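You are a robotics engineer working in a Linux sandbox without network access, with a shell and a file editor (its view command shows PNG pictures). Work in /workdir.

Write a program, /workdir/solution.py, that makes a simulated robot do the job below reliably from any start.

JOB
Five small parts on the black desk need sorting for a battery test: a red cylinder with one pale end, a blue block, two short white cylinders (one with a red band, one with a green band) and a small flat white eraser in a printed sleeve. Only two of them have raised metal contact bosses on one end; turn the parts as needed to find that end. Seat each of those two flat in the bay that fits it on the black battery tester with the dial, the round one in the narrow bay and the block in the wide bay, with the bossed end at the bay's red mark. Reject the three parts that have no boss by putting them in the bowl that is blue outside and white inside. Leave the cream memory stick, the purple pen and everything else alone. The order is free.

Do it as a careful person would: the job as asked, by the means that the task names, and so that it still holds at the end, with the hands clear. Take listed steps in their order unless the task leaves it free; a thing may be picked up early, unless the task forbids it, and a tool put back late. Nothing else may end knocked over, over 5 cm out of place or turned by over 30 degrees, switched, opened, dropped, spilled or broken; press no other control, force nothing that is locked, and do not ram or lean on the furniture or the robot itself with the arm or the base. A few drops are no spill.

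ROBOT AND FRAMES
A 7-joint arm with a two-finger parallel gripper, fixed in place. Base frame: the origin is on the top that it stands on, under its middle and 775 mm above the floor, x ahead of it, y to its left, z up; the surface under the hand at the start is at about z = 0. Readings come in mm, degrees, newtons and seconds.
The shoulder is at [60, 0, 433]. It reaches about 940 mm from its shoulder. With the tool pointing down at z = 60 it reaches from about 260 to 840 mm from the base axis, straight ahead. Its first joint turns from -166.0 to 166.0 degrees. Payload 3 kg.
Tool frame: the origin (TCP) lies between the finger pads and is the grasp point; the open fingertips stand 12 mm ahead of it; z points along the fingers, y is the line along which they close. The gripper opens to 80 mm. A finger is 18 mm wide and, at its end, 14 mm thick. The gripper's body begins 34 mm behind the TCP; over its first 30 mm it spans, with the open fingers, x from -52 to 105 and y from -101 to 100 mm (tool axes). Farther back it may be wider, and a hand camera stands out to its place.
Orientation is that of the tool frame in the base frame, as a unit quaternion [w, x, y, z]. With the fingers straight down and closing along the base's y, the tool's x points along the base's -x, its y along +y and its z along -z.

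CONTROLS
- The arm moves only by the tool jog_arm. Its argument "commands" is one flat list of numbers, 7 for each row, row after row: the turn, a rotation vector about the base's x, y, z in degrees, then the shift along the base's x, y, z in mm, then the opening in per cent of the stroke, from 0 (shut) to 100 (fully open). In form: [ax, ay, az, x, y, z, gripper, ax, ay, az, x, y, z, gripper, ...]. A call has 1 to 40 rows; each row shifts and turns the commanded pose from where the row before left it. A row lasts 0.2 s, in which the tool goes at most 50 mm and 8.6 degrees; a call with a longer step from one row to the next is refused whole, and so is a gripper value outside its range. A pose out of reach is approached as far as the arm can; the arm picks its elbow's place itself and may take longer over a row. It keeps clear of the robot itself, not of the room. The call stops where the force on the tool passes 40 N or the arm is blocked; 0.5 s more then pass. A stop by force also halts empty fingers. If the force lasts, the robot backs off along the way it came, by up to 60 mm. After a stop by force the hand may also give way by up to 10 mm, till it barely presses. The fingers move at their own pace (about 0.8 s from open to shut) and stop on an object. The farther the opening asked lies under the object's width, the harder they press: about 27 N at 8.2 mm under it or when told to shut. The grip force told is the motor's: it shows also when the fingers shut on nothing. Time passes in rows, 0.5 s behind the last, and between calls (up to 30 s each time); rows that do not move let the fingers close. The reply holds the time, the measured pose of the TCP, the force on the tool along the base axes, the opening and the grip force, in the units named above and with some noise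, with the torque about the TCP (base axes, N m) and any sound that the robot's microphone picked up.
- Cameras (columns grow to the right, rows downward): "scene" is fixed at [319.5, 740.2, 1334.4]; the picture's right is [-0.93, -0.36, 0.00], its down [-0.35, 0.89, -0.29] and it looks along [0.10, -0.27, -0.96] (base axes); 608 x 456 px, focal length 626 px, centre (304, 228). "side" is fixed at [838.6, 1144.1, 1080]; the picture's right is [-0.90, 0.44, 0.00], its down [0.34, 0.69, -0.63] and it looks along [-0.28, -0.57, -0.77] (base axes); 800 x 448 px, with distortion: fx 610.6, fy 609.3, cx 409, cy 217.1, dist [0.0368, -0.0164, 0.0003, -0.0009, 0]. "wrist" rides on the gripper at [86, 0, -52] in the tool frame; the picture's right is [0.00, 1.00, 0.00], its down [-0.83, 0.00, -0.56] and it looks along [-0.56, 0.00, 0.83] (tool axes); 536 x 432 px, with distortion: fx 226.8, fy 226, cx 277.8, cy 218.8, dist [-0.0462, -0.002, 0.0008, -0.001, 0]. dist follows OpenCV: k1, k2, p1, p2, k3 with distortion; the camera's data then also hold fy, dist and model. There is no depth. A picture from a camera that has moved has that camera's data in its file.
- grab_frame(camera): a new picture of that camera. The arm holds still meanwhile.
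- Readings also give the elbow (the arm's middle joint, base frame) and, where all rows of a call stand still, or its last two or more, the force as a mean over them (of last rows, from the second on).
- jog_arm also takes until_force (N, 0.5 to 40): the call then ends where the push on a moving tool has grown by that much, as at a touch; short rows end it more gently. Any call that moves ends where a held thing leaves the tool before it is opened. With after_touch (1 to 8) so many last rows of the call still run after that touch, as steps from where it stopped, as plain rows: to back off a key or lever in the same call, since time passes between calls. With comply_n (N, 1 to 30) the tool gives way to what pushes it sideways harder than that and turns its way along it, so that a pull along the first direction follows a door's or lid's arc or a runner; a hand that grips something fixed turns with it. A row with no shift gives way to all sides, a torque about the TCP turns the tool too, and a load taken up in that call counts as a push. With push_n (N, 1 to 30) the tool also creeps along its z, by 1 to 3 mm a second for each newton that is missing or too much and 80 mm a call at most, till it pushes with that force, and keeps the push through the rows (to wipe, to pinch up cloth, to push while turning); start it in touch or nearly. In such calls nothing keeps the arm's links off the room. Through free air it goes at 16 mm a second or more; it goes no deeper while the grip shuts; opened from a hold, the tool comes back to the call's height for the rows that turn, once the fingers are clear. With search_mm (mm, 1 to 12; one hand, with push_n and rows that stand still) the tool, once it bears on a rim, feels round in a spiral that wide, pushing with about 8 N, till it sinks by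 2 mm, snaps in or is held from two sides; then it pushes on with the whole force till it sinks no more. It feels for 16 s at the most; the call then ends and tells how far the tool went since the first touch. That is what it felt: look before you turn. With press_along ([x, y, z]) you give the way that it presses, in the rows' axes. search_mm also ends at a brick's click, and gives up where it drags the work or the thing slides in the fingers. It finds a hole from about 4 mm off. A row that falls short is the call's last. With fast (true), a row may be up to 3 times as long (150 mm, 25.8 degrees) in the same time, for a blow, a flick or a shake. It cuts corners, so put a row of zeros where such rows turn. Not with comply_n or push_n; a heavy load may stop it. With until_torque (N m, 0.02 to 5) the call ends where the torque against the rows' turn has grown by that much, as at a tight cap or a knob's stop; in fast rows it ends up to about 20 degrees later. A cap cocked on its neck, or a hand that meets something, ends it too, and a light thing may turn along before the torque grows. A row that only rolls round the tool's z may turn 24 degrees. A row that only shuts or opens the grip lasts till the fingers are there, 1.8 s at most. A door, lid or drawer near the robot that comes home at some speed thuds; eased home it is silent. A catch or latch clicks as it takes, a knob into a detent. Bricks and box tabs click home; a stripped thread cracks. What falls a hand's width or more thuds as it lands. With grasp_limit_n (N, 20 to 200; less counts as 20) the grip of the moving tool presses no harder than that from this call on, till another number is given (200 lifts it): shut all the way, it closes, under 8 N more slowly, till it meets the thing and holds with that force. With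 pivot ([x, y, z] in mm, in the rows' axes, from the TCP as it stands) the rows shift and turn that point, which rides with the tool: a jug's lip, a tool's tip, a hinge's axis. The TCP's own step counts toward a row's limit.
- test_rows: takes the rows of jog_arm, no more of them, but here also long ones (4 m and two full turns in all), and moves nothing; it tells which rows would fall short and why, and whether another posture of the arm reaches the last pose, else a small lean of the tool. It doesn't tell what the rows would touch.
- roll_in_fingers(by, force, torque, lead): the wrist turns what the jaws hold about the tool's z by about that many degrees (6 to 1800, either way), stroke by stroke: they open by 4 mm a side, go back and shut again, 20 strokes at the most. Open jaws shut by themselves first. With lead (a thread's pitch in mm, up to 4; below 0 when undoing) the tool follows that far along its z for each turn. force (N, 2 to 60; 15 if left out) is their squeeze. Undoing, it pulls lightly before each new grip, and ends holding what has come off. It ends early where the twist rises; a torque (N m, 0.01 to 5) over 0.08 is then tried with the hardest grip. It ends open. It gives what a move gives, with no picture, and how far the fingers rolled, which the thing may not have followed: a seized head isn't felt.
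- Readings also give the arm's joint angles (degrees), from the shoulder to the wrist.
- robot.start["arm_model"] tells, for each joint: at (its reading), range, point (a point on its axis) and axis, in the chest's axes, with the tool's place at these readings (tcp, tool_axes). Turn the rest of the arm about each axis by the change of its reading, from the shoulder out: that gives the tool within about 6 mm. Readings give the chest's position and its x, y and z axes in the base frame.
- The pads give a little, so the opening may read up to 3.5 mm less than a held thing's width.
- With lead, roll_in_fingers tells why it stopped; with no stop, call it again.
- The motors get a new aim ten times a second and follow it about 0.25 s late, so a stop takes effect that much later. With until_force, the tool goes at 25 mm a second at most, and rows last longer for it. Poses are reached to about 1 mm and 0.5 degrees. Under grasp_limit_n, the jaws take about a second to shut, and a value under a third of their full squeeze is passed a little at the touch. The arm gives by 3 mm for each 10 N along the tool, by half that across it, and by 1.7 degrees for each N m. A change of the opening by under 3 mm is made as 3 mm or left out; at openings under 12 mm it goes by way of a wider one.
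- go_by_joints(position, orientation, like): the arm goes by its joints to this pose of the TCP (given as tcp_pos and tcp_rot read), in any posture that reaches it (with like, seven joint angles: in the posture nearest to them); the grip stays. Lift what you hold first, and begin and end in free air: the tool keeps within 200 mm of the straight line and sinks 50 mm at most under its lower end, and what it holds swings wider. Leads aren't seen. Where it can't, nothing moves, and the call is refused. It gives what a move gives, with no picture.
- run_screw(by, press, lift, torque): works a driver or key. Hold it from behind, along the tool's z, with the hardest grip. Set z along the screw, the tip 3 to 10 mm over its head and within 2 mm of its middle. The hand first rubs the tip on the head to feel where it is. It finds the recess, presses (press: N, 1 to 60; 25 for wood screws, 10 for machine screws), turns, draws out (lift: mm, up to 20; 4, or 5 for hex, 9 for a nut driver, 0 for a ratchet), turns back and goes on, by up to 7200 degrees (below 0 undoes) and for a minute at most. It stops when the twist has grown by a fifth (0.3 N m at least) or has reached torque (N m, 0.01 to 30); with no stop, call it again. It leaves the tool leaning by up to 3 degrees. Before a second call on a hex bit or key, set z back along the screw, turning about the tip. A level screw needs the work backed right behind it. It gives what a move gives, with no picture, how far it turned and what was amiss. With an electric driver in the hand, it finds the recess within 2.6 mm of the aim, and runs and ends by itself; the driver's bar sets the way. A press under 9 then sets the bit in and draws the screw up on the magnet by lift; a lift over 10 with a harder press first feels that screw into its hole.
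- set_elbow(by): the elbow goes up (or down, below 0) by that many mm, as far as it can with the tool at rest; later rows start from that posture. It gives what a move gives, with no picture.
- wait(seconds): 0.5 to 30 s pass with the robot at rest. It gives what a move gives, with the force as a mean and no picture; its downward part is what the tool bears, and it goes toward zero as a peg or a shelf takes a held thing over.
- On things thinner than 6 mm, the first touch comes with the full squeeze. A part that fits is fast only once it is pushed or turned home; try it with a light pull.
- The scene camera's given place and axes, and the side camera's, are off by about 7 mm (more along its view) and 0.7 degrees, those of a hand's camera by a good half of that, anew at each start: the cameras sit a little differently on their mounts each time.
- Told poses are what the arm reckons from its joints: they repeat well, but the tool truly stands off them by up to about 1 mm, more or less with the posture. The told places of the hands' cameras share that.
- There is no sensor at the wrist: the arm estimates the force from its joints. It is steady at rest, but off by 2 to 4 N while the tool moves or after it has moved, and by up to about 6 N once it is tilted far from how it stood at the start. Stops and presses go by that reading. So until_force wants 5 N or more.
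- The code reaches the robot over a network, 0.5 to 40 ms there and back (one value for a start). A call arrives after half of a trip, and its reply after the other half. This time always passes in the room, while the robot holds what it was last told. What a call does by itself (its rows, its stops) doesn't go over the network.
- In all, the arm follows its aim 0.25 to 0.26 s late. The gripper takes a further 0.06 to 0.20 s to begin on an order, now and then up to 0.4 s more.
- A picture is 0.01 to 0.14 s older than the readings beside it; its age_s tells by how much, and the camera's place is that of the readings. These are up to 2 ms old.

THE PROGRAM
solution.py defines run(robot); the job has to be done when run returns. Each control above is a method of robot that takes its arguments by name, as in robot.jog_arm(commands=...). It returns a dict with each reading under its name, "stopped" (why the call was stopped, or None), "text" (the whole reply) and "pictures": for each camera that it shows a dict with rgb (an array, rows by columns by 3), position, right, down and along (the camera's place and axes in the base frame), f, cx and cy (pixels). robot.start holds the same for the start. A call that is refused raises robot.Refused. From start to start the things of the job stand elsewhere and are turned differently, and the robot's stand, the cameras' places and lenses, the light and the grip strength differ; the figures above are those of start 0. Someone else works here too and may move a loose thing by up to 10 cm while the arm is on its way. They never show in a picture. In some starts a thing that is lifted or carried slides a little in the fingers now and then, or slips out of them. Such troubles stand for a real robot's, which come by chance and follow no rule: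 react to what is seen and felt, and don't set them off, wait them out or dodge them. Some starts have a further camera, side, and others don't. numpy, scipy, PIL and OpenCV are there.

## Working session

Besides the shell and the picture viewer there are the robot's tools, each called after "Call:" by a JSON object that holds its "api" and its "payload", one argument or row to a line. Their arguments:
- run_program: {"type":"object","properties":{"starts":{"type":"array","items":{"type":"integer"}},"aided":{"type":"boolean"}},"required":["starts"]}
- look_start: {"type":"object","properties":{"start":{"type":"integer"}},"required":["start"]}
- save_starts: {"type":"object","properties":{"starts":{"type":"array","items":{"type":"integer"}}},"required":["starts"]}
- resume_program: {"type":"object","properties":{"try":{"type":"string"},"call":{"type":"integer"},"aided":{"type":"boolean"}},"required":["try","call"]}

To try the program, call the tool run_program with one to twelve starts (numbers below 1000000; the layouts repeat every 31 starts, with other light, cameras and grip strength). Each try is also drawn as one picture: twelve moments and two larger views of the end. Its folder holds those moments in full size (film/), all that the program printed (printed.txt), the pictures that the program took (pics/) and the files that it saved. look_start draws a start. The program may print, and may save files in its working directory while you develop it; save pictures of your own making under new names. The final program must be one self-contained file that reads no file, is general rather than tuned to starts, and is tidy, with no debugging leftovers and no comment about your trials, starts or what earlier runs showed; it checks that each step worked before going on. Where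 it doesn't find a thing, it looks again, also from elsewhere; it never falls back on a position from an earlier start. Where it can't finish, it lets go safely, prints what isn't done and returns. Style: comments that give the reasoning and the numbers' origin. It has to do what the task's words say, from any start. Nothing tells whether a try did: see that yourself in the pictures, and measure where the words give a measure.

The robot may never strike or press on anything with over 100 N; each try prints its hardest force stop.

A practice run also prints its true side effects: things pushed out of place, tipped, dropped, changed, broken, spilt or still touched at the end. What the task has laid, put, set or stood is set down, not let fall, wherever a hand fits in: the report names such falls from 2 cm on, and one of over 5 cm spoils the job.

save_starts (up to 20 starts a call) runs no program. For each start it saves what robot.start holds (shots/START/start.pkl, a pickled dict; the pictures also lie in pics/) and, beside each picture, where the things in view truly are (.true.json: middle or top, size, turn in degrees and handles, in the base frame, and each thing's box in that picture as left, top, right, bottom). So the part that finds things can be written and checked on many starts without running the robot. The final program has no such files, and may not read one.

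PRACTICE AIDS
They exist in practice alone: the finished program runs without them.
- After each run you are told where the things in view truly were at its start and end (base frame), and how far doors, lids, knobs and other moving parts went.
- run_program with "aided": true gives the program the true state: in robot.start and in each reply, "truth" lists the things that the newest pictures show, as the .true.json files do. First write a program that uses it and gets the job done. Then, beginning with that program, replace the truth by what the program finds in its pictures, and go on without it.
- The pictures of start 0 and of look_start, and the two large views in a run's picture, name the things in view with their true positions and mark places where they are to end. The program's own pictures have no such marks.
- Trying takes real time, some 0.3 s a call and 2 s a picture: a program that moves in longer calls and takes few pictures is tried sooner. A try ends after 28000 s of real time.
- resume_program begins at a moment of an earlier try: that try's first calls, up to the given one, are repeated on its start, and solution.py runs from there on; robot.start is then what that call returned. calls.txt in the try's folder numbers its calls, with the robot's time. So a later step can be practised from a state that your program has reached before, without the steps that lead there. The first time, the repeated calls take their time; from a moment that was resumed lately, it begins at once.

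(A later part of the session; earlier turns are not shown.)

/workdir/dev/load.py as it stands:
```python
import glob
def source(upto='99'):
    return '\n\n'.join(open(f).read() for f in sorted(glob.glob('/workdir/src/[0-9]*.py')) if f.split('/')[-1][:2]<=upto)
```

```bash
cd /workdir; cat src/55_match.py src/57_things.py
```

```text
# ======================================================================================
# Finding things: a shape is drawn as the camera would see it, and moved till it matches.
# ======================================================================================

class Shape:
    """Flat faces (paint, corners anticlockwise from outside) in drawing order. The colour of
    each paint is taken from the picture, so light and colour cast don't matter; a paint's
    first word is the tone that it must then turn out to have. `spot` is (middle, width) of
    the bright patch by which the thing is first noticed."""

    def __init__(self, faces, spot=((0, 0, 0), 12), symmetric=False):
        self.paints = list(dict.fromkeys(paint for paint, _ in faces))
        self.corners = np.concatenate([corners for _, corners in faces]).astype(float)
        ends = np.cumsum([len(corners) for _, corners in faces])
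        self.faces = [(self.paints.index(paint) + 1, slice(end - len(corners), end))
                      for (paint, corners), end in zip(faces, ends)]
        self.anchors = np.array([corners[0] for _, corners in faces], float)
        self.normals = np.array([np.cross(np.subtract(c[1], c[0]), np.subtract(c[2], c[1])) for _, c in faces])
        self.radius = norm(np.ptp(self.corners, axis=0)) / 2
        self.spot, self.symmetric = spot, symmetric


def circle(radius, a=0.0, b=0.0, count=12):
    angles = np.arange(count) * 360 / count
    return np.c_[a + radius * cos(angles), b + radius * sin(angles)]


def oblong(a, b):
    return np.array([(a[0], b[0]), (a[1], b[0]), (a[1], b[1]), (a[0], b[1])], float)


def flat(paint, outline, z):
    """A level face with that outline in (x, y)."""
    return [(paint, np.c_[outline, np.full(len(outline), z)])]


def cap(paint, outline, x, facing):
    """An end face with that outline in (y, z), facing along +x (1) or -x (-1)."""
    return [(paint, np.c_[np.full(len(outline), x), outline][::facing])]


def tube(paint, outline, x0, x1):
    """The sides of a body with that outline in (y, z); a list gives each side its own paint."""
    paints = [paint] * len(outline) if isinstance(paint, str) else paint
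    return [(name, np.array([(x0, *a), (x0, *b), (x1, *b), (x1, *a)]))
            for name, a, b in zip(paints, outline, np.roll(outline, -1, 0))]


def has_tone(tone, colour, ground):
    """Whether a colour is of that tone; the limits lie halfway between the tones as seen."""
    red, green, blue = colour + 10
    return {'red': red > 1.25 * max(green, blue), 'green': green > 1.08 * max(red, blue - 5),
            'blue': blue > 1.3 * red and blue > 1.05 * green, 'purple': min(red, blue) > 1.1 * green,
            'yellow': min(red, green) > 1.15 * blue,
            'pale': colour.min() > 0.68 * colour.max() and colour.mean() > 1.2 * ground.mean() + 12}.get(tone, True)


Match = namedtuple('Match', 'pose quality overlap tones seen grain colours')
# Ways in which a shape may move, as rows (shift, turn vector) in its own frame.
SLIDE, LEVEL, FREE = np.eye(6)[:2], np.eye(6)[[0, 1, 5]], np.eye(6)


class Window:
    """The part of a picture round a shape, binned so that drawing stays cheap."""

    def __init__(self, picture, shape, pose, slack, pixels):
        self.picture, self.shape = picture, shape
        corners = apply(pose, shape.corners)
        self.grain = picture.grain(corners.mean(0))
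        outline = picture.project(corners)
        margin = (slack + 4) / max(self.grain, 0.2) + 3
        self.corner = np.clip(outline.min(0) - margin, 0, picture.size).astype(int)
        end = np.clip(outline.max(0) + margin, 0, picture.size).astype(int)
        self.bin = max(int(np.ceil((end - self.corner).max() / pixels)), 1)
        self.columns, self.rows = (end - self.corner) // self.bin
        self.empty = min(self.columns, self.rows) < 6 or self.grain <= 0
        if not self.empty:
            self.rgb, self.usable = self.cut(picture.rgb), self.cut(picture.hidden)[..., 0] == 0
            v, u = np.mgrid[:3 * self.rows, :3 * self.columns] // 3
            self.cell = (v * self.columns + u) * (len(shape.paints) + 1)
            self.slopes = np.dstack([u / self.columns - 0.5, v / self.rows - 0.5])[::3, ::3].reshape(-1, 2)

    def cut(self, image):
        (u, v), n = self.corner, self.bin
        return image[v:v + self.rows * n, u:u + self.columns * n].reshape(self.rows, n, self.columns, n, -1).mean((1, 3))

    def cover(self, pose, blur):
        """The share of each pixel that the ground and each paint take: 3 x 3 samples, blurred."""
        shape = self.shape
        outline = (self.picture.project(apply(pose, shape.corners)) - self.corner + 0.5) * 3 / self.bin - 0.5
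        outline = np.round(np.clip(outline, -2000, 2000) * 16).astype(np.int32)
        facing = ((apply(inv(pose), self.picture.place) - shape.anchors) * shape.normals).sum(1) > 0
        canvas = np.zeros(self.cell.shape, np.uint8)
        for (paint, corners), drawn in zip(shape.faces, facing):
            if drawn:
                cv2.fillConvexPoly(canvas, outline[corners], paint, shift=4)
        count = len(shape.paints) + 1
        shares = np.bincount((self.cell + canvas).ravel(), minlength=self.rows * self.columns * count)
        shares = shares.reshape(self.rows, self.columns, count).astype(np.float32) / 9
        return cv2.GaussianBlur(shares, (0, 0), np.hypot(blur, 0.8 / self.bin)).reshape(-1, count)


def moved(pose, motion):
    step = shift(*motion[:3])
    step[:3, :3] = Rotation.from_rotvec(motion[3:]).as_matrix()
    return pose @ step


def match(picture, shape, pose, freedom=LEVEL, slack=6, pixels=90, blurs=(3, 3, 2, 1.5, 1, 0, 0, 0), firmness=0.0):
    """Move the shape from about `pose` till it explains the picture best (Gauss-Newton); None
    if it is out of sight. The quality is the share of the contrast near it that it explains.
    `firmness` holds each freedom back towards where it began."""
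    window = Window(picture, shape, pose, slack, pixels)
    if window.empty:
        return None
    pixel = window.grain * window.bin
    freedom = freedom * np.repeat([1, 1.5 / shape.radius], 3)       # a unit moves the rim by about 1 mm
    ring = np.ones((2 * int(3.5 / pixel + 1.5) + 1,) * 2, np.uint8)
    trust, total = 1.0, np.zeros(len(freedom))
    for blur in (*blurs, None):
        usable = window.usable.astype(np.float32)
        image = window.rgb * usable[..., None]
        if blur:        # what is hidden must not bleed into the rest
            image = cv2.GaussianBlur(image, (0, 0), blur) / (cv2.GaussianBlur(usable, (0, 0), blur)[..., None] + 1e-6)
        image, cover = image.reshape(-1, 3), window.cover(pose, blur or 0)
        body = 1 - cover[:, 0]
        near = cv2.dilate((body > 0.2).reshape(usable.shape).astype(np.uint8), ring).ravel() * usable.ravel()
        if body @ near < 4:
            return None
        weight = near * trust
        basis = np.c_[cover, window.slopes * cover[:, :1]]
        gram = (basis.T * weight) @ basis + 0.05 * np.eye(basis.shape[1])
        mean = weight @ image / weight.sum()
        colours = mean + np.linalg.solve(gram, (basis.T * weight) @ (image - mean))
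        colours[-2:] -= mean
        error = image - basis @ colours
        contrast = ((image - colours[0] - window.slopes @ colours[-2:]) ** 2).sum(1)
        if blur is None:
            break
        # Clutter beside the thing and highlights on it count for little.
        trust = 1 / (1 + (error ** 2).sum(1) / (0.3 * (near * body) @ contrast / (near @ body) + 1))
        probe = pixel * (0.5 + 0.3 * blur)
        rates = np.array([(window.cover(moved(pose, probe * way), blur) - window.cover(moved(pose, -probe * way), blur))
                          @ colours[:-2] for way in freedom]) / (2 * probe)
        # The part of a move that other colours would explain as well says nothing about the pose.
        rates = (rates - basis @ np.linalg.solve(gram, (basis.T * weight) @ rates)).reshape(len(freedom), -1)
        weighted = rates * np.repeat(near * trust, 3)
        normal = weighted @ rates.T
        hold = np.diag(np.broadcast_to(firmness, total.shape) * normal.diagonal().max())
        step = np.linalg.solve(normal + hold + (0.003 * normal.diagonal().max() + 1e-6) * np.eye(len(total)),
                               weighted @ error.ravel() - hold @ total)
        step *= min(1.0, pixel * (2 + blur) / (norm(step) + 1e-9))
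        pose, total = moved(pose, step @ freedom), total + step
    areas = near @ cover
    shown = {paint: colours[i + 1] for i, paint in enumerate(shape.paints) if areas[i + 1] > max(3, 0.003 * areas[1:].sum())}
    tones = all(has_tone(paint.split()[0], shown.get(paint, colours[0]), colours[0]) for paint in shape.paints)
    whole = cv2.contourArea(cv2.convexHull(picture.project(apply(pose, shape.corners)).astype(np.float32)))
    drawn = cv2.contourArea(cv2.convexHull(np.clip(picture.project(apply(pose, shape.corners)), 0, picture.size).astype(np.float32)))
    seen = (body @ near) / body.sum() * drawn / max(whole, 1e-6)
    there = contrast > 0.1 * (near * body) @ contrast / (near @ body)
    overlap = near @ (there & (body > 0.3)) / (near @ (there | (body > 0.3)) + 1e-6)
    return Match(pose, 1 - near @ (error ** 2).sum(1) / (near @ contrast + 1e-6), overlap, tones, seen, window.grain,
                 dict(shown, ground=colours[0]))


def top_view(picture, frame, x, y, z, cell):
    """The picture as a map of the level z over the ranges x, y of a frame: (colours, which
    cells it shows, the cells' places)."""
    v, u = np.mgrid[y[0]:y[1]:cell, x[0]:x[1]:cell]
    places = apply(frame, np.dstack([u, v, np.full(u.shape, z)]))
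    pixels = picture.project(places).astype(np.float32)
    hidden = cv2.remap(picture.hidden.astype(np.uint8), pixels, None, cv2.INTER_NEAREST, borderValue=1)
    return cv2.remap(picture.rgb, pixels, None, cv2.INTER_LINEAR), hidden == 0, places


def standing_out(colours, shown, reach):
    """How much brighter each cell is than the ground within `reach` cells (a top-hat filter)."""
    bright = np.where(shown, np.sqrt(cv2.GaussianBlur(colours.max(-1), (0, 0), 0.6)), 99).astype(np.float32)
    ground = cv2.morphologyEx(bright, cv2.MORPH_OPEN, np.ones((reach, reach)))
    return np.where(shown & (ground < 99), np.maximum(bright - ground - 0.7, 0), 0).astype(np.float32)


def bright_spots(picture, frame, x, y, z, width, most):
    """Level poses of the patches about that wide which stand out most, x along their length."""
    colours, shown, places = top_view(picture, frame, x, y, z, width / 6)
    excess = cv2.morphologyEx(standing_out(colours, shown, 25), cv2.MORPH_OPEN, np.ones((3, 3)))      # no thin lines
    response = cv2.GaussianBlur(excess, (0, 0), 3)
    rows, columns = np.nonzero((response == cv2.dilate(response, np.ones((7, 7)))) & (response > 0.5))
    spots = []
    for i in np.argsort(-response[rows, columns])[:3 * most]:
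        around = np.s_[max(rows[i] - 24, 0):rows[i] + 25, max(columns[i] - 24, 0):columns[i] + 25]
        middle, core = places[rows[i], columns[i]], np.maximum(excess[around] - 0.5 * response[rows[i], columns[i]], 0)
        for _ in range(4):
            weight = core * np.exp(-(norm(places[around] - middle, axis=-1) / (1.7 * width)) ** 4)
            middle = np.tensordot(weight, places[around], 2) / (weight.sum() + 1e-9)
        offsets = (places[around] - middle) @ [1, 1j, 0]
        if all(norm(spot[:2, 3] - middle[:2]) > width / 2 for spot in spots):
            spots.append(level(*middle[:2], np.degrees(np.angle((weight * offsets ** 2).sum())) / 2))
    return spots[:most]


def recognise(picture, shape, spot, height):
    """The best match of a shape whose middle lies at that height, begun from a bright spot."""
    turns = (0, 90) if shape.symmetric else (0, 180, 90, 270)
    starts = [spot @ level(0, 0, angle, height) @ shift(*-np.array(shape.spot[0]) * [1, 1, 0]) for angle in turns]
    rough = [m for m in (match(picture, shape, pose, slack=10, pixels=45, blurs=(2, 1.5, 1, 0.5)) for pose in starts) if m]
    if not rough:
        return None
    return match(picture, shape, max(rough, key=lambda m: m.quality + 0.1 * m.tones).pose, blurs=(1.5, 1, 0, 0, 0))
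# ======================================================================================
# What the things look like. The measures are from close pictures of them.
# ======================================================================================

def fuse_shape(band):
    body = circle(4.7)
    return Shape(cap('dark end', body, -18.7, -1) + cap('dark other end', body, 18.7, 1) + tube('metal cap', body, -18.7, 18.7)
                 + tube('pale body', body, -10.7, 10.7) + tube(band + ' band', body, -3.3, 3.3), symmetric=True)


def cell_shape():
    body, boss = circle(7), circle(2.6, count=6)
    return Shape(cap('metal rim', body, -24, -1) + cap('dark foot', 0.9 * body, -24, -1) + cap('dark head', body, 24.5, 1) + tube('metal boss', boss, 24.5, 26.3)
                 + cap('metal boss', boss, 26.3, 1) + tube('metal rim', body, -24, -23.4) + tube('red body', body, -23.4, 13.8) + tube('pale end', body, 13.8, 24.5))


def block_shape():
    body = oblong((-12.7, 12.7), (-8.3, 8.3))
    bosses = [face for y in (-6.4, 6.4) for face in
              tube('metal boss', circle(2.8, y, count=6), 20, 24) + cap('metal boss', circle(2.8, y, count=6), 24, 1)]
    return Shape(cap('dark foot', body, -24, -1) + cap('dark head', body, 20, 1) + bosses
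                 + tube(['under', 'left side', 'blue top', 'right side'], body, -24, 20)
                 + flat('large print', oblong((-13, 0.7), (-9, 9)), 8.3) + flat('small print', oblong((11, 14.3), (-10.5, 10.5)), 8.3),
                 spot=((0, 0, 0), 20))


def eraser_shape():
    body = oblong((-6.6, 6.6), (-3.5, 3))
    return Shape(cap('one end', body, -18.2, -1) + cap('other end', body, 18.2, 1)
                 + tube(['under', 'left side', 'pale top', 'right side'], body, -18.2, 18.2), symmetric=True)


def stick_shape():
    body, plug = circle(1, count=8) * [9.6, 6], oblong((-5.3, 5.3), (-1.5, 1.5))
    faces = tube('plug', plug, 15, 27) + cap('plug', plug, 27, 1)
    for size, x0, x1 in ((0.65, -26.5, 15), (1, -23.5, 12)):
        faces += cap('body end', size * body, x0, -1) + cap('body end', size * body, x1, 1)
        faces += tube(['left', 'top', 'top', 'right'] * 2, size * body, x0, x1)
    return Shape(faces, spot=((-4, 0, 0), 18))


def pen_tip_shape():
    body = circle(4.5)
    return Shape(cap('end', body, -12, -1) + tube('pale tip', body, -12, 12) + tube('purple barrel', body, 12, 45))


def cross(x, y, z):
    return (flat('red cross', oblong((x - 5, x + 5), (y - 1.4, y + 1.4)), z)
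            + flat('red cross', oblong((x - 1.4, x + 1.4), (y - 5, y + 5)), z))


def minus(x, y, z):
    return flat('pale minus', oblong((x - 5, x + 5), (y - 1.4, y + 1.4)), z)


def button(x, y, z):
    upright = shift(x, y, z) @ turn('y', -90)
    return [(paint, apply(upright, corners)) for paint, corners in
            tube('button side', circle(9.5, count=16), -6, 0) + cap('red button', circle(9.5, count=16), 0, 1)]


def screw(x, y, z):
    return flat('pale screw', circle(2.4, x, y), z)


# The tester's marks, with their places in its frame.
MARKS = [(Shape(faces(0, 0, 0)), np.array(place)) for faces, place in (
    (cross, (-40, -45, 37.6)), (cross, (32, -44, 37.6)), (minus, (-40, -7, 37.6)), (minus, (32, -8, 37.6)),
    (button, (47.8, 51.5, 41)), (screw, (-63.9, -73.9, 36.3)), (screw, (63.9, 73.9, 36.3)), (screw, (63.9, -73.9, 36.3)))]
TESTER_SHAPE = Shape(flat('pale dial', oblong((-62, 15), (37, 74)), 40) + button(47.8, 51.5, 41)
                     + [('mark', corners) for _, corners in cross(-40, -45, 37.6) + cross(32, -44, 37.6)],
                     spot=((-23.5, 55.5, 40), 40))
NOTES_SHAPE = Shape([(f'yellow note {i}', apply(shift(x, 239.4, z) @ turn('x', 90), np.c_[oblong((-37, 37), (-37, 37)), np.zeros(4)]))
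                     for i, (x, z) in enumerate(NOTES)])


def find_bowl(picture, room, least=0.65):
    """The bowl's middle, as the place with most of a bright-to-dark rim round it, or None."""
    cell, pad = 2.5, 33
    colours, shown, places = top_view(picture, room, (-800, 450), (-230, 600), BOWL_HEIGHT, cell)
    white = np.sqrt(cv2.GaussianBlur(colours.min(-1), (0, 0), 0.6))
    rows, columns = white.shape

    def at(image, offset):
        u, v = np.round(offset / cell).astype(int) + pad
        return image[v:v + rows - 2 * pad, u:u + columns - 2 * pad]

    votes, count = 0, 0
    for way in circle(1, count=48):
        inner, outer = way * (BOWL_RADIUS - 7), way * (BOWL_RADIUS + 3)
        both = at(shown, inner) & at(shown, outer)
        votes, count = votes + both * np.clip((at(white, inner) - at(white, outer)) / 2.5, -1, 1), count + both
    score = cv2.GaussianBlur(votes / np.maximum(count, 28), (0, 0), 1.0)
    best = np.unravel_index(np.argmax(score), score.shape)
    return places[pad:, pad:][best] * [1, 1, 0] if score[best] > least else None
```

```bash
cd /workdir/dev; cat common.py pv.py mk.py e4.py devlib.py
```

```text
import pickle,json,glob,os,numpy as np
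def truth(s):
    T={}
    for f in glob.glob(f'/workdir/shots/{s}/pics/*.true.json'):
        for t in json.load(open(f))['things']:
            k=(t['name'],tuple(t.get('centre',t.get('top'))))
            T[k]=t
    return list(T.values())
def deskframe(T):
    a=[t for t in T if t['name']=='tester cell bay'][0]
    yaw=np.radians(round(a['yaw']/45)*45)
    R=np.array([[np.cos(yaw),-np.sin(yaw),0],[np.sin(yaw),np.cos(yaw),0],[0,0,1]])
    b=[t for t in T if t['name']=='tester nine volt bay'][0]
    mid=(np.array(a['top'])+np.array(b['top']))/2
    o=mid-R@np.array([-4,-26,0]); o[2]=0
    return R,o
def start(s): return pickle.load(open(f'/workdir/shots/{s}/start.pkl','rb'))
import cv2
def camR(c): return np.array([c['right'],c['down'],c['along']],float)
def camK(c): return np.array([[c['f'],0,c['cx']],[0,c.get('fy',c['f']),c['cy']],[0,0,1.]])
def proj(c,P):
    P=np.asarray(P,float).reshape(-1,3); X=(P-np.array(c['position']))@camR(c).T
    x=X[:,0]/X[:,2]; y=X[:,1]/X[:,2]
    k1,k2,p1,p2,k3=c.get('dist',[0]*5); r2=np.minimum(x*x+y*y,4)
    g=1+k1*r2+k2*r2*r2
    xd=x*g+2*p1*x*y+p2*(r2+2*x*x); yd=y*g+p1*(r2+2*y*y)+2*p2*x*y
    uv=np.c_[c['f']*xd+c['cx'],c.get('fy',c['f'])*yd+c['cy']]
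    uv[(X[:,2]<5)|(x*x+y*y>3.5)]=np.nan
    return uv
def ray(c,uv):
    n=cv2.undistortPointsIter(np.asarray(uv,float).reshape(-1,1,2),camK(c),np.array(c.get('dist',[0.]*5),float),None,None,(3,30,1e-9)).reshape(-1,2)
    d=np.c_[n,np.ones(len(n))]@camR(c)
    return d/np.linalg.norm(d,axis=1)[:,None]
def todesk(c,R,o):
    c=dict(c); c['position']=R.T@(np.array(c['position'])-o)
    for k in ('right','down','along'): c[k]=R.T@np.array(c[k])
    return c
def dcam(s,name):
    R,o=deskframe(truth(s)); return todesk(start(s)['pictures'][name],R,o)
def tri(obs):
    A=np.zeros((3,3)); b=np.zeros(3)
    for c,uv in obs:
        d=ray(c,uv)[0]; M=np.eye(3)-np.outer(d,d); A+=M; b+=M@np.array(c['position'])
    p=np.linalg.solve(A,b)
    return p,[np.round(proj(c,p)[0]-uv,1) for c,uv in obs]
def onplane(c,uv,ax=2,val=0):
    d=ray(c,uv); p=np.array(c['position']); return p+d*((val-p[ax])/d[:,ax])[:,None]
def gam(im,g=0.55): return (255*(im/255.)**g).astype(np.uint8)
def ortho(c,x0,x1,y0,y1,z,res,ax=2):
    xs=np.arange(x0,x1,res); ys=np.arange(y1,y0,-res); X,Y=np.meshgrid(xs,ys)
    Z=np.full(X.size,z)
    P={2:np.c_[X.ravel(),Y.ravel(),Z],1:np.c_[X.ravel(),Z,Y.ravel()],0:np.c_[Z,X.ravel(),Y.ravel()]}[ax]
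    uv=np.nan_to_num(proj(c,P),nan=-9).astype(np.float32)
    return cv2.remap(c['rgb'],uv[:,0].reshape(X.shape),uv[:,1].reshape(X.shape),cv2.INTER_CUBIC)
def grid(im,x0,x1,y0,y1,res,step):
    im=im.copy(); ov=im.copy()
    for x in range(int(np.ceil(x0/step)*step),int(x1),step):
        u=int(round((x-x0)/res)); cv2.line(ov,(u,0),(u,im.shape[0]),(0,255,255),1)
    for y in range(int(np.ceil(y0/step)*step),int(y1),step):
        v=int(round((y1-y)/res)); cv2.line(ov,(0,v),(im.shape[1],v),(0,255,255),1)
    im=cv2.addWeighted(im,.75,ov,.25,0)
    for x in range(int(np.ceil(x0/step)*step),int(x1),step):
        cv2.putText(im,str(x),(int(round((x-x0)/res))+1,im.shape[0]-3),0,.35,(0,255,255),1)
    for y in range(int(np.ceil(y0/step)*step),int(y1),step):
        cv2.putText(im,str(y),(0,int(round((y1-y)/res))-2),0,.35,(0,255,255),1)
    return im
def bgr(im): return np.ascontiguousarray(im[...,::-1])
from mont import mont
def runpic(run,name):
    d=[f for f in glob.glob(f'/workdir/runs/{run}*')][0]
    c=json.load(open(f'{d}/pics/{name}.json')); c={k:(np.array(v) if isinstance(v,list) else v) for k,v in c.items()}
    c['rgb']=bgr(cv2.imread(f'{d}/pics/{name}.png')); return c
def runlog(run,s=None):
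    f=glob.glob(f'/workdir/runs/{run}_start{"*" if s is None else s}/log.pkl')[0]
    return pickle.load(open(f,'rb'))
from common import *
import load,time,sys; exec(load.source('60')); exec('def deskpose'+open('devlib.py').read().split('def deskpose')[1].split('class Bot')[0])
np.set_printoptions(suppress=True,linewidth=200,precision=2)
RUNS=[('011',3)]+[('013',s) for s in (39,43,44,45,59,60,33,47,54,62)]
def pic(l,corr=np.eye(4),solids=None):
    p=Picture(l['pic'],l['q'],l['width'],corr if l['cam']=='wrist' else np.eye(4)); p.hide(STAND+(solids or [])); return p
def overlay(p,shape,pose,half=55,sc=3,col=(0,255,255)):
    uv=p.project(apply(pose,shape.corners)); c=np.round(uv.mean(0))
    im=p.rgb.copy(); im[p.hidden]=im[p.hidden]*.6+[40,0,40]
    im=cv2.resize(bgr(gam(cv2.getRectSubPix(im,(2*half+1,2*half+1),tuple(map(float,c))),.75)),None,fx=sc,fy=sc,interpolation=cv2.INTER_CUBIC)
    facing=((apply(inv(pose),p.place)-shape.anchors)*shape.normals).sum(1)>0
    for (k,sl),f in zip(shape.faces,facing):
        if f:
            for x in (uv[sl]-c+half+.5)*sc-.5: cv2.circle(im,tuple(np.round(x).astype(int)),1,col,-1)
    return im
CORR=pickle.load(open('/tmp/corr.pkl','rb'))
SH={'aa':(cell_shape(),7),'9v':(block_shape(),8.5),'red':(fuse_shape('red'),5),'green':(fuse_shape('green'),5),'er':(eraser_shape(),3.5)}
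def tparts(T,D):
    o={}
    for t in T:
        n={'aa cell':'aa','nine volt battery':'9v','cartridge fuse':'f','eraser':'er'}.get(t['name'])
        if not n or t['centre'][2]>9.5: continue
        if n=='f': n='red' if apply(inv(D),t['centre'])[1]>-40 else 'green'
        o[n]=level(*t['centre'][:2],t['yaw']-(0 if n=='er' else 90),SH[n][1])
    return o
import sys,load
open('/workdir/solution.py','w').write(load.source(sys.argv[1])+'\n'+'\n'.join(open(f).read() for f in sys.argv[2:]))
import pickle,time,builtins
def print(*a):
    with open('notes.txt','a') as f: builtins.print(*a,file=f)
def run(robot):
    np.set_printoptions(suppress=True,linewidth=200)
    arm=Arm(robot); rng=arm.rng; known={}; log=[]
    def absorb(T,tag):
        for t in T:
            n=t['name']
            if n=='cartridge fuse':
                o=[k for k in known if k.startswith('fuse')]
                d=[norm(np.subtract(known[k]['centre'],t['centre'])) for k in o]
                if t['centre'][2]>9 and not (held[0] and held[0].name.startswith('fuse') and norm(t['centre']-arm.pose[:3,3])<30): continue
                if len(o)==2 or (o and min(d)<3): n=o[int(np.argmin(d))]
                else: n='fuse%d'%len(o)
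                if held[0] and held[0].name.startswith('fuse') and norm(t['centre']-arm.pose[:3,3])<30: n=held[0].name
            if n in known and 'centre' in t and not (n.startswith('fuse') and t['centre'][2]>9) and n not in ('sticky note',) and norm(np.subtract(known[n]['centre'],t['centre']))>2 and not (held[0] and held[0].name==n) and t['centre'][2]<30: print('MOVED',tag,n,known[n]['centre'],t['centre'],t.get('yaw'),t.get('tilt'))
            known[n]=t
    held=[None]
    absorb(robot.start['truth'],'start')
    mount=inv(arm.pose)@Picture(robot.start['pictures']['wrist']).pose
    def snap(tag,cam='wrist'):
        r=robot.grab_frame(camera=cam); absorb(r['truth'],tag)
        log.append(dict(tag=tag,cam=cam,pic=r['pictures'][cam],truth=r['truth'],q=arm.q,tool=arm.pose,width=arm.width,held=held[0] and held[0].name))
    D=deskpose(robot.start['truth']); F=furniture(D); desk=F[0]; F=F[1:11]+F[13:]+STAND
    layer=solid(D,(-1000,350),(-140,530),(0,15))
    P={'aa cell':Part('aa cell',(49,14,14),True,NARROW_BAY),'nine volt battery':Part('nine volt battery',(48,26,17),False,WIDE_BAY),'fuse0':Part('fuse0',(38,10,10),True),'fuse1':Part('fuse1',(38,10,10),True),'eraser':Part('eraser',(37,13,7),False)}
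    def upd():
        for n,p in P.items():
            if n in known: t=known[n]; p.pose=level(*t['centre'][:2],t['yaw']-(0 if n=='eraser' else 90),p.size[2]/2)
    def bowl(h=False): return bowl_solid([*known['cereal bowl']['centre'][:2],0] if 'cereal bowl' in known else apply(D,[-330,-40,0]),h)
    def world(): return F+[bowl()]+tester_solids(D)
    def look(tag,at,r,dist,**kw):
        g=np.array([(x,y,0) for x in (-1,0,1) for y in (-1,0,1)])*[*r,0]
        sp=Space(world()+[layer],LOOKING)
        c=choose_posture(sp,*viewing(mount,apply(D,g+at),F,dist,**kw),arm.q,rng,600,2)
        arm.go(sp,c.posture); snap(tag); c.gap<20 and print('  view gap',tag,round(c.gap))
    def pick(p,c):
        arm.grip(c.opening); arm.go(Space(world()+[layer],c.opening),c.posture); old=p.pose; snap('hover '+p.name); upd()
        if norm(old[:3,3]-p.pose[:3,3])>3: return False
        if c.gap<4: print('NO GRASP',p.name,c.x.round(1),c.gap); p.done=True; return False
        m=arm.jog(c.poses[-1],4,8); arm.grip(0); w=arm.width; held[0]=p; snap('gripped '+p.name); arm.jog(c.poses[0],8); snap('lifted '+p.name)
        print(p.name,'x',c.x.round(1),'gap',round(c.gap),'miss',round(m,1),'width',w,arm.width); return True
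    try:
        arm.grip(LOOKING)
        look('survey',(-130,60,0),(180,140),380); snap('scene','scene')
        y=heading(D)
        for k,(yaw,dist) in enumerate(((180,200),(90,140),(-170,140),(0,170))):
            look('cal%d'%k,(0,5,37),(50,55),dist,yaw=(y+yaw-40,y+yaw+40),slant=25)
        if 'eraser' not in known: look('behind',(-120,350,0),(110,50),330)
        if 'eraser' not in known: look('under',(-20,230,0),(70,60),250)
        if 'eraser' not in known: look('under2',(-150,230,0),(100,60),250)
        upd()
        for n in ('fuse0','fuse1','eraser','aa cell','nine volt battery'):
          p=P[n]
          for attempt in range(3):
            if p.done: break
            upd(); others=[o.solid() for o in P.values() if o is not p and not o.done]
            look('close '+n,apply(inv(D),p.pose[:3,3]),(25,25),170); upd()
            sp=Space(world()+others,0,supports=[desk])
            if p.bay is None:
                c=choose_posture(sp,*any_grasp(p),arm.q,rng,3000)
                if not pick(p,c): continue
                H=inv(c.poses[-1])@p.pose; load=p.outline(H); w=arm.width
                def fam(x):
                    T=shift(*known['cereal bowl']['centre'][:2],0)@shift(x[:,2],x[:,3],BOWL_HEIGHT+5-34+FINGERTIP-12+x[:,4])@hand_down(x[:,0],x[:,1])
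                    return np.stack([shift(z=60)@T,T],1),np.full(len(x),w+10),-x[:,4]*2-.01*(x[:,2]**2+x[:,3]**2)
                c=choose_posture(Space(F+tester_solids(D)+[bowl(True)],0,load,[desk]),fam,[(-180,180),(-10,10),(-15,15),(-15,15),(0,10)],arm.q,rng,500,3)
                arm.go(Space(world()+[layer],w,load),c.posture); snap('over bowl '+n)
                if arm.width<3: print('lost',n); held[0]=None; snap('scene','scene'); continue
                m=arm.jog(c.poses[-1],5,8); arm.grip(w+10); arm.jog(c.poses[0]); held[0]=None; known.pop(n) if n=='eraser' else None; snap('dropped '+n); print('  bowl',c.x.round(1),round(c.gap),round(m,1)); p.done=True; break
            ss=Space(F+[desk,bowl()],0,supports=tester_solids(D)); best=None
            for flip in (0,180):
                def fam(x):
                    pitch,along,depth,roll,tail,skew,pr=x.T
                    h=side_hold(p,flip,pitch,along,depth); a,o,m=side_grasp(p,h,along,skew,pr); b,o2,m2=seating(p,D@p.bay,h,roll,tail)
                    return b,o2,m2+m+hold_merit(p,pitch,along,depth)+worth(sp.hand_clearance(a[:,-1],o))
                r=30 if p.round else 12
                c=choose_posture(ss,fam,[(-30,40),(-18,18),(8.5,12.5) if p.round else (4,12),(-r,r),(-12,12),(-50,50),(-12,12)],arm.q,rng,3000)
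                pitch,along,depth=c.x[:3]; h=side_hold(p,flip,pitch,along,depth)
                c2=choose_posture(sp,lambda x: side_grasp(p,h,along,*x.T),[(-50,50),(-12,12)],c.posture,rng,300,3)
                if best is None or c.score+c2.score>best[0]: best=(c.score+c2.score,c,c2,h,flip)
            _,c,c2,h,flip=best
            if not pick(p,c2): continue
            w=arm.width
            arm.go(Space(world()+[layer],w,p.outline(inv(h))),c.posture); snap('over bay '+n)
            if arm.width<3: print('lost',n); held[0]=None; snap('scene','scene'); continue
            exp=(arm.pose@inv(h))[:3,3]; err=known[n]['centre']-exp; err[2]=0
            T=shift(*-err)@c.poses[-1]; ok=arm.can_jog(T)
            m=arm.jog(shift(z=8)@T,5,8); snap('low bay '+n); m=arm.jog(T,2,8); arm.grip(c.opening); held[0]=None; snap('released '+n); arm.jog(c.poses[0],6); snap('seated '+n)
            t=known[n]; print('  seat',flip,c.x.round(1),round(c.gap),'err',err.round(1),ok,'miss',round(m,1),'->',apply(inv(D@p.bay),t['centre']).round(1),t['yaw']-heading(D),t['tilt']); p.done=True; break
        look('end tester',(0,5,37),(50,55),180); look('end bowl',(-330,-40,10),(30,30),200)
    except Exception as e:
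        import traceback; print(traceback.format_exc()[-400:])
    finally:
        pickle.dump(dict(log=log,start={k:v for k,v in robot.start.items()}),open('log.pkl','wb'))
def furniture(D):
    return [solid(D,(-1000,1500),(-140,530),(-100,0)),solid(D,(-2000,2000),(525,700),(-100,2000)),
      solid(D,(-648,-3),(240,264),(83,516)),solid(D,(-635,-28),(238,241),(24,83)),solid(D,(-547,-104),(264,289),(143,421)),solid(D,(-326,-326),(290,321),(0,299),20),
      solid(D,(-326,-326),(316,316),(0,13),101),solid(D@level(222,324,-20),(-93,93),(-105,105),(0,342)),solid(D@level(217,308,-20),(-108,108),(-113,113),(0,44)),
      solid(D@level(120,166,6),(-30,30),(-16,16),(0,47)),solid(D@level(33,287,20),(-27,27),(-9,9),(0,14)),solid(D,(-75,75),(-85,85),(0,46)),solid(D,(-330,-330),(-40,-40),(0,68),75),solid(D,(-3,4),(245,259),(230,248)),
      solid(D@level(-28,-175,-32),(0,1200),(-540,0),(-50,115))]
def deskpose(T):
    a=[t for t in T if t['name']=='tester cell bay'][0]; b=[t for t in T if t['name']=='tester nine volt bay'][0]
    D=turn('z',round(a['yaw']/45)*45); o=(np.array(a['top'])+np.array(b['top']))/2-apply(D,[-4,-26,0]); D[:2,3]=o[:2]; return D
class Bot:
    def __init__(s,robot):
        s.r=robot; s.g=100; s.note(robot.start); s.rng=np.random.default_rng(0)
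    def note(s,r):
        s.last=r; s.q=np.array(r['joint angles']); s.T=shift(*r['tcp_pos']); s.T[:3,:3]=Rotation.from_quat(np.roll(r['tcp_rot'],-1)).as_matrix()
    def jog(s,T,g=None,step=20,ang=5,**kw):
        if g is not None: s.g=g
        rv=np.degrees(Rotation.from_matrix(T[:3,:3]@s.T[:3,:3].T).as_rotvec()); d=T[:3,3]-s.T[:3,3]
        n=int(max(1,np.ceil(np.linalg.norm(d)/step),np.ceil(np.linalg.norm(rv)/ang)))
        q=s.q[None]
        for k in range(1,n+1):
            X=shift(*(s.T[:3,3]+d*k/n)); X[:3,:3]=Rotation.from_rotvec(np.radians(rv)*k/n).as_matrix()@s.T[:3,:3]; q,_=solve_postures(X,q)
        s.note(s.r.jog_arm(commands=[float(x) for x in [*(rv/n),*(d/n),s.g]*n],**kw))
        print('jog',T[:3,3].round(1),'->',s.last['tcp_pos'],'dq',(s.q-q[0]).round(1),s.last['wrist_force'],s.last['width'],s.last['stopped'],[l for l in s.last['text'].split('\n') if 'reach' in l or 'itself' in l])
    def joints(s,q):
        T=tool_pose(q); t0=s.last['clock']; d=travel(q,s.q)
        s.note(s.r.go_by_joints(position=T[:3,3].tolist(),orientation=np.roll(Rotation.from_matrix(T[:3,:3]).as_quat(),1).tolist(),like=q.tolist()))

    def goto(s,T,solids,w=80):
        sp=Space(solids,w); seeds=np.r_[[s.q],s.rng.uniform(JOINT_LOW,JOINT_HIGH,(500,7))]
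        q,ok=solve_postures(T,seeds); q=q[ok]
        if not len(q): print('no IK'); return False
        c=sp.clearance(q); lim=np.minimum(q-JOINT_LOW,JOINT_HIGH-q).min(1)
        k=np.argmax(np.minimum(c,30)-travel(q,s.q)/200+np.minimum(lim,15))
        print('goal',q[k].round(),'clear',c[k].round())
        if c[k]<5: return False
        path=plan_path(sp,s.q,q[k],s.rng)
        if path is None: print('no path'); return False
        for x in path[1:]: s.joints(x)
        return True
    def look(s,c='wrist'): return s.r.grab_frame(camera=c)
def true_parts(T):
    out={}
    D=deskpose(T)
    for t in T:
        n=t['name']
        if n=='aa cell': p=Part('cell',(49,14,14),True,NARROW_BAY); p.pose=level(*t['centre'][:2],t['yaw']-90,7)
        elif n=='nine volt battery': p=Part('block',(48,26,17),False,WIDE_BAY); p.pose=level(*t['centre'][:2],t['yaw']-90,8.5)
        elif n=='cartridge fuse': p=Part('red fuse' if apply(inv(D),t['centre'])[0]<-170 else 'green fuse',(38,10,10),True); p.pose=level(*t['centre'][:2],t['yaw']-90,5)
        elif n=='eraser': p=Part('eraser',(37,13,7),False); p.pose=level(*t['centre'][:2],t['yaw'],3.5)
        else: continue
        out[p.name]=p
    return out
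```

```bash
cd /workdir/dev; cat t_ba2.py t_hand.py t_parts.py; ls ../runs ../runs/013_start39 | head -60
```

```text
from pv import *
obs,cams=pickle.load(open('/tmp/obs.pkl','rb'))
obs=[o for o in obs if o[4]>.6 and o[2]<8 and o[0] not in (33,47,54)]
S=sorted({o[0] for o in obs}); P={}; TOOLS={}; FK={}
for run,s in RUNS:
    for i,l in enumerate(runlog(run,s)['log']): TOOLS[s,i]=l['tool']; FK[s,i]=tool_pose(l['q'])
for k,d in cams.items(): P[k]=Picture.__new__(Picture); P[k].__dict__=d
MM=[inv(TOOLS[k])@P[k].told for k in P]; mount=np.eye(4); mount[:3,3]=[86,0,-52]; mount[:3,:3]=Rotation.from_matrix(np.array(MM)[:,:3,:3]).mean().as_matrix()
print(np.mean(MM,0),np.std(MM,0)[:3,3])
for s in S: print(s,np.mean([m for m,k in zip(MM,P) if k[0]==s],0)[:3,3],end=' ')
print(np.std([(inv(TOOLS[k])@FK[k])[:3,3] for k in P],0))
M=np.array([at for _,at in MARKS],float)
for kk in (1,.5,0,-.5,-1):
    tot=[]
    for s in S:
        O=[o for o in obs if o[0]==s]; pose={}
        for o in O:
            A=TOOLS[s,o[1]]@mount; B=o[6].copy(); B[:3,3]=A[:3,3]+kk*(B[:3,3]-A[:3,3]); pose[o[1]]=B
        def res(x,show=False):
            C=moved(np.eye(4),x[:6]*[1,1,1,.01,.01,.01]); T=level(*x[6:9])
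            r=np.array([(P[s,i].project(apply(D@T,M[k]),pose[i]@C)-uv)*g for _,i,k,uv,q,g,told,D,_ in O])
            return r if show else np.r_[r.ravel()/.4,x[:3]/4,x[3:6]/.7]
        x=least_squares(res,np.zeros(9),loss='soft_l1').x; tot.append([np.mean(np.minimum(norm(res(x,True),axis=1),1.5)),norm(x[6:8]),x[2]])
    print(kk,np.array(tot).T[0].mean().round(3),*np.array(tot).T)
from pv import *
ims=[];labs=[]; rng=np.random.default_rng(0)
for run,s in RUNS[:7]:
    G=runlog(run,s); D=deskpose(G['start']['truth']); L={l['tag']:l for l in G['log']}
    for n,k in (('aa cell','aa'),('nine volt battery','9v')):
        if 'over bay '+n not in L: continue
        sh=SH[k][0]; l=L['lifted '+n]; t=[t for t in l['truth'] if t['name']==n][0]
        X=level(*t['centre'][:2],t['yaw']-90,t['centre'][2]); H=inv(l['tool'])@X
        y=H[1,1]; x=H[:3,0]*[1,0,1]; x/=norm(x); yy=np.array([0,np.sign(y),0]); H[:3,:3]=np.c_[x,yy,np.cross(x,yy)]; H[1,3]=0
        for tag in ('gripped ','lifted ','over bay ','low bay '):
            l=L[tag+n]; p=pic(l,CORR[s]); X=l['tool']@H; res=[]; b=cv2.GaussianBlur(p.rgb,(0,0),.7); p.rgb=500*b/(b.sum(-1,keepdims=True)+float(sys.argv[1]))
            ms=[match(p,sh,X@shift(d),SLIDE,blurs=(1,0,0,0)) for d in (-7.5,-4.5,-1.5,1.5,4.5,7.5)]; m0=max(ms,key=lambda m:m.quality)
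            m1=match(p,sh,m0.pose,np.eye(6)[[0,1,2,4]],blurs=(1,1,0,0,0,0)); E=inv(X)@m1.pose; print(s,k,tag[:2],'q%.2f'%m0.quality,(inv(X)@m0.pose)[:2,3].round(1),np.round([E[0,3],E[2,3],np.degrees(-E[2,0])],1),end=' | ')
            if tag!='low bay ': p.rgb=np.clip(p.rgb,0,255); ims.append(overlay(p,sh,m0.pose,70,1.5)); labs.append(f'{s} {tag}')
        print()
mont(ims,'/tmp/a.png',8,1,labs)
from pv import *
SH.update(stick=(stick_shape(),7),pen=(pen_tip_shape(),5)); rows=[]; ims=[]; labs=[]
for run,s in RUNS[:7][int(sys.argv[1])::2]:
    G=runlog(run,s); D=deskpose(G['start']['truth']); F=furniture(D)+[bowl_solid(apply(D,[-330,-40,0]))]+tester_solids(D)[:1]
    for l in G['log']:
        if not l['tag'].startswith(('survey','scene','close','hover','behind','under')): continue
        t0=time.time(); p=pic(l,CORR[s],F); T=tparts(l['truth'],D); found=set()
        sps=bright_spots(p,D,(-600,300),(-135,500),6,12,20)
        for sp in sps:
            ms={n:recognise(p,sh,sp,h) for n,(sh,h) in SH.items()}; ms={n:m for n,m in ms.items() if m and m.tones and m.seen>.6}
            rank=sorted(ms,key=lambda n:-(ms[n].quality+ms[n].overlap))
            for n in rank[:1]:
                m=ms[n]; sh=SH[n][0]
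                if n in ('stick','pen'):
                    if 'er' in ms: rows.append(dict(s=s,n=n,ok=False,grain=m.grain,margin=m.quality+m.overlap-ms["er"].quality-ms["er"].overlap,q=m.quality,tones=False))
                    continue
                ok=n in T and norm(T[n][:2,3]-m.pose[:2,3])<(25 if l['cam']=='scene' else 8)
                E=inv(T[n])@m.pose if ok else inv(D)@m.pose
                if ok: found.add(n)
                rows.append(dict(s=s,tag=l['tag'],n=n,ok=ok,q=m.quality,tones=m.tones,seen=m.seen,grain=m.grain,e=E[:2,3],a=wrap(heading(E),180 if sh.symmetric else 360),col=m.colours,ov=m.overlap,margin=m.quality+m.overlap-max([0]+[ms[k].quality+ms[k].overlap for k in rank[1:]]),im=overlay(p,sh,m.pose,40,2) if ok or m.quality>.6 and m.tones else None))
        for n in T:
            uv=p.project(T[n][:3,3])
            if n not in found and p.inside(uv,12) and not p.hidden[int(uv[1]),int(uv[0])]: rows.append(dict(s=s,tag=l['tag'],n=n,ok=None,im=overlay(p,SH[n][0],T[n],40,2),grain=p.grain(T[n][:3,3])))
    print(s,len(sps),time.time()-t0)
pickle.dump(rows,open(f'/tmp/rows{sys.argv[1]}.pkl','wb'))
../runs:
003_start3
004_start13
005_start0
006_start15
007_start0
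008_start0
009_start0
010_start0
011_start3
012_start0
013_start33
013_start39
013_start43
013_start44
013_start45
013_start47
013_start54
013_start59
013_start60
013_start62
014_start0
015_start0
016_start60
017_start0

../runs/013_start39:
calls.txt
film
film.png
log.pkl
notes.txt
pics
printed.txt
solution.py
```

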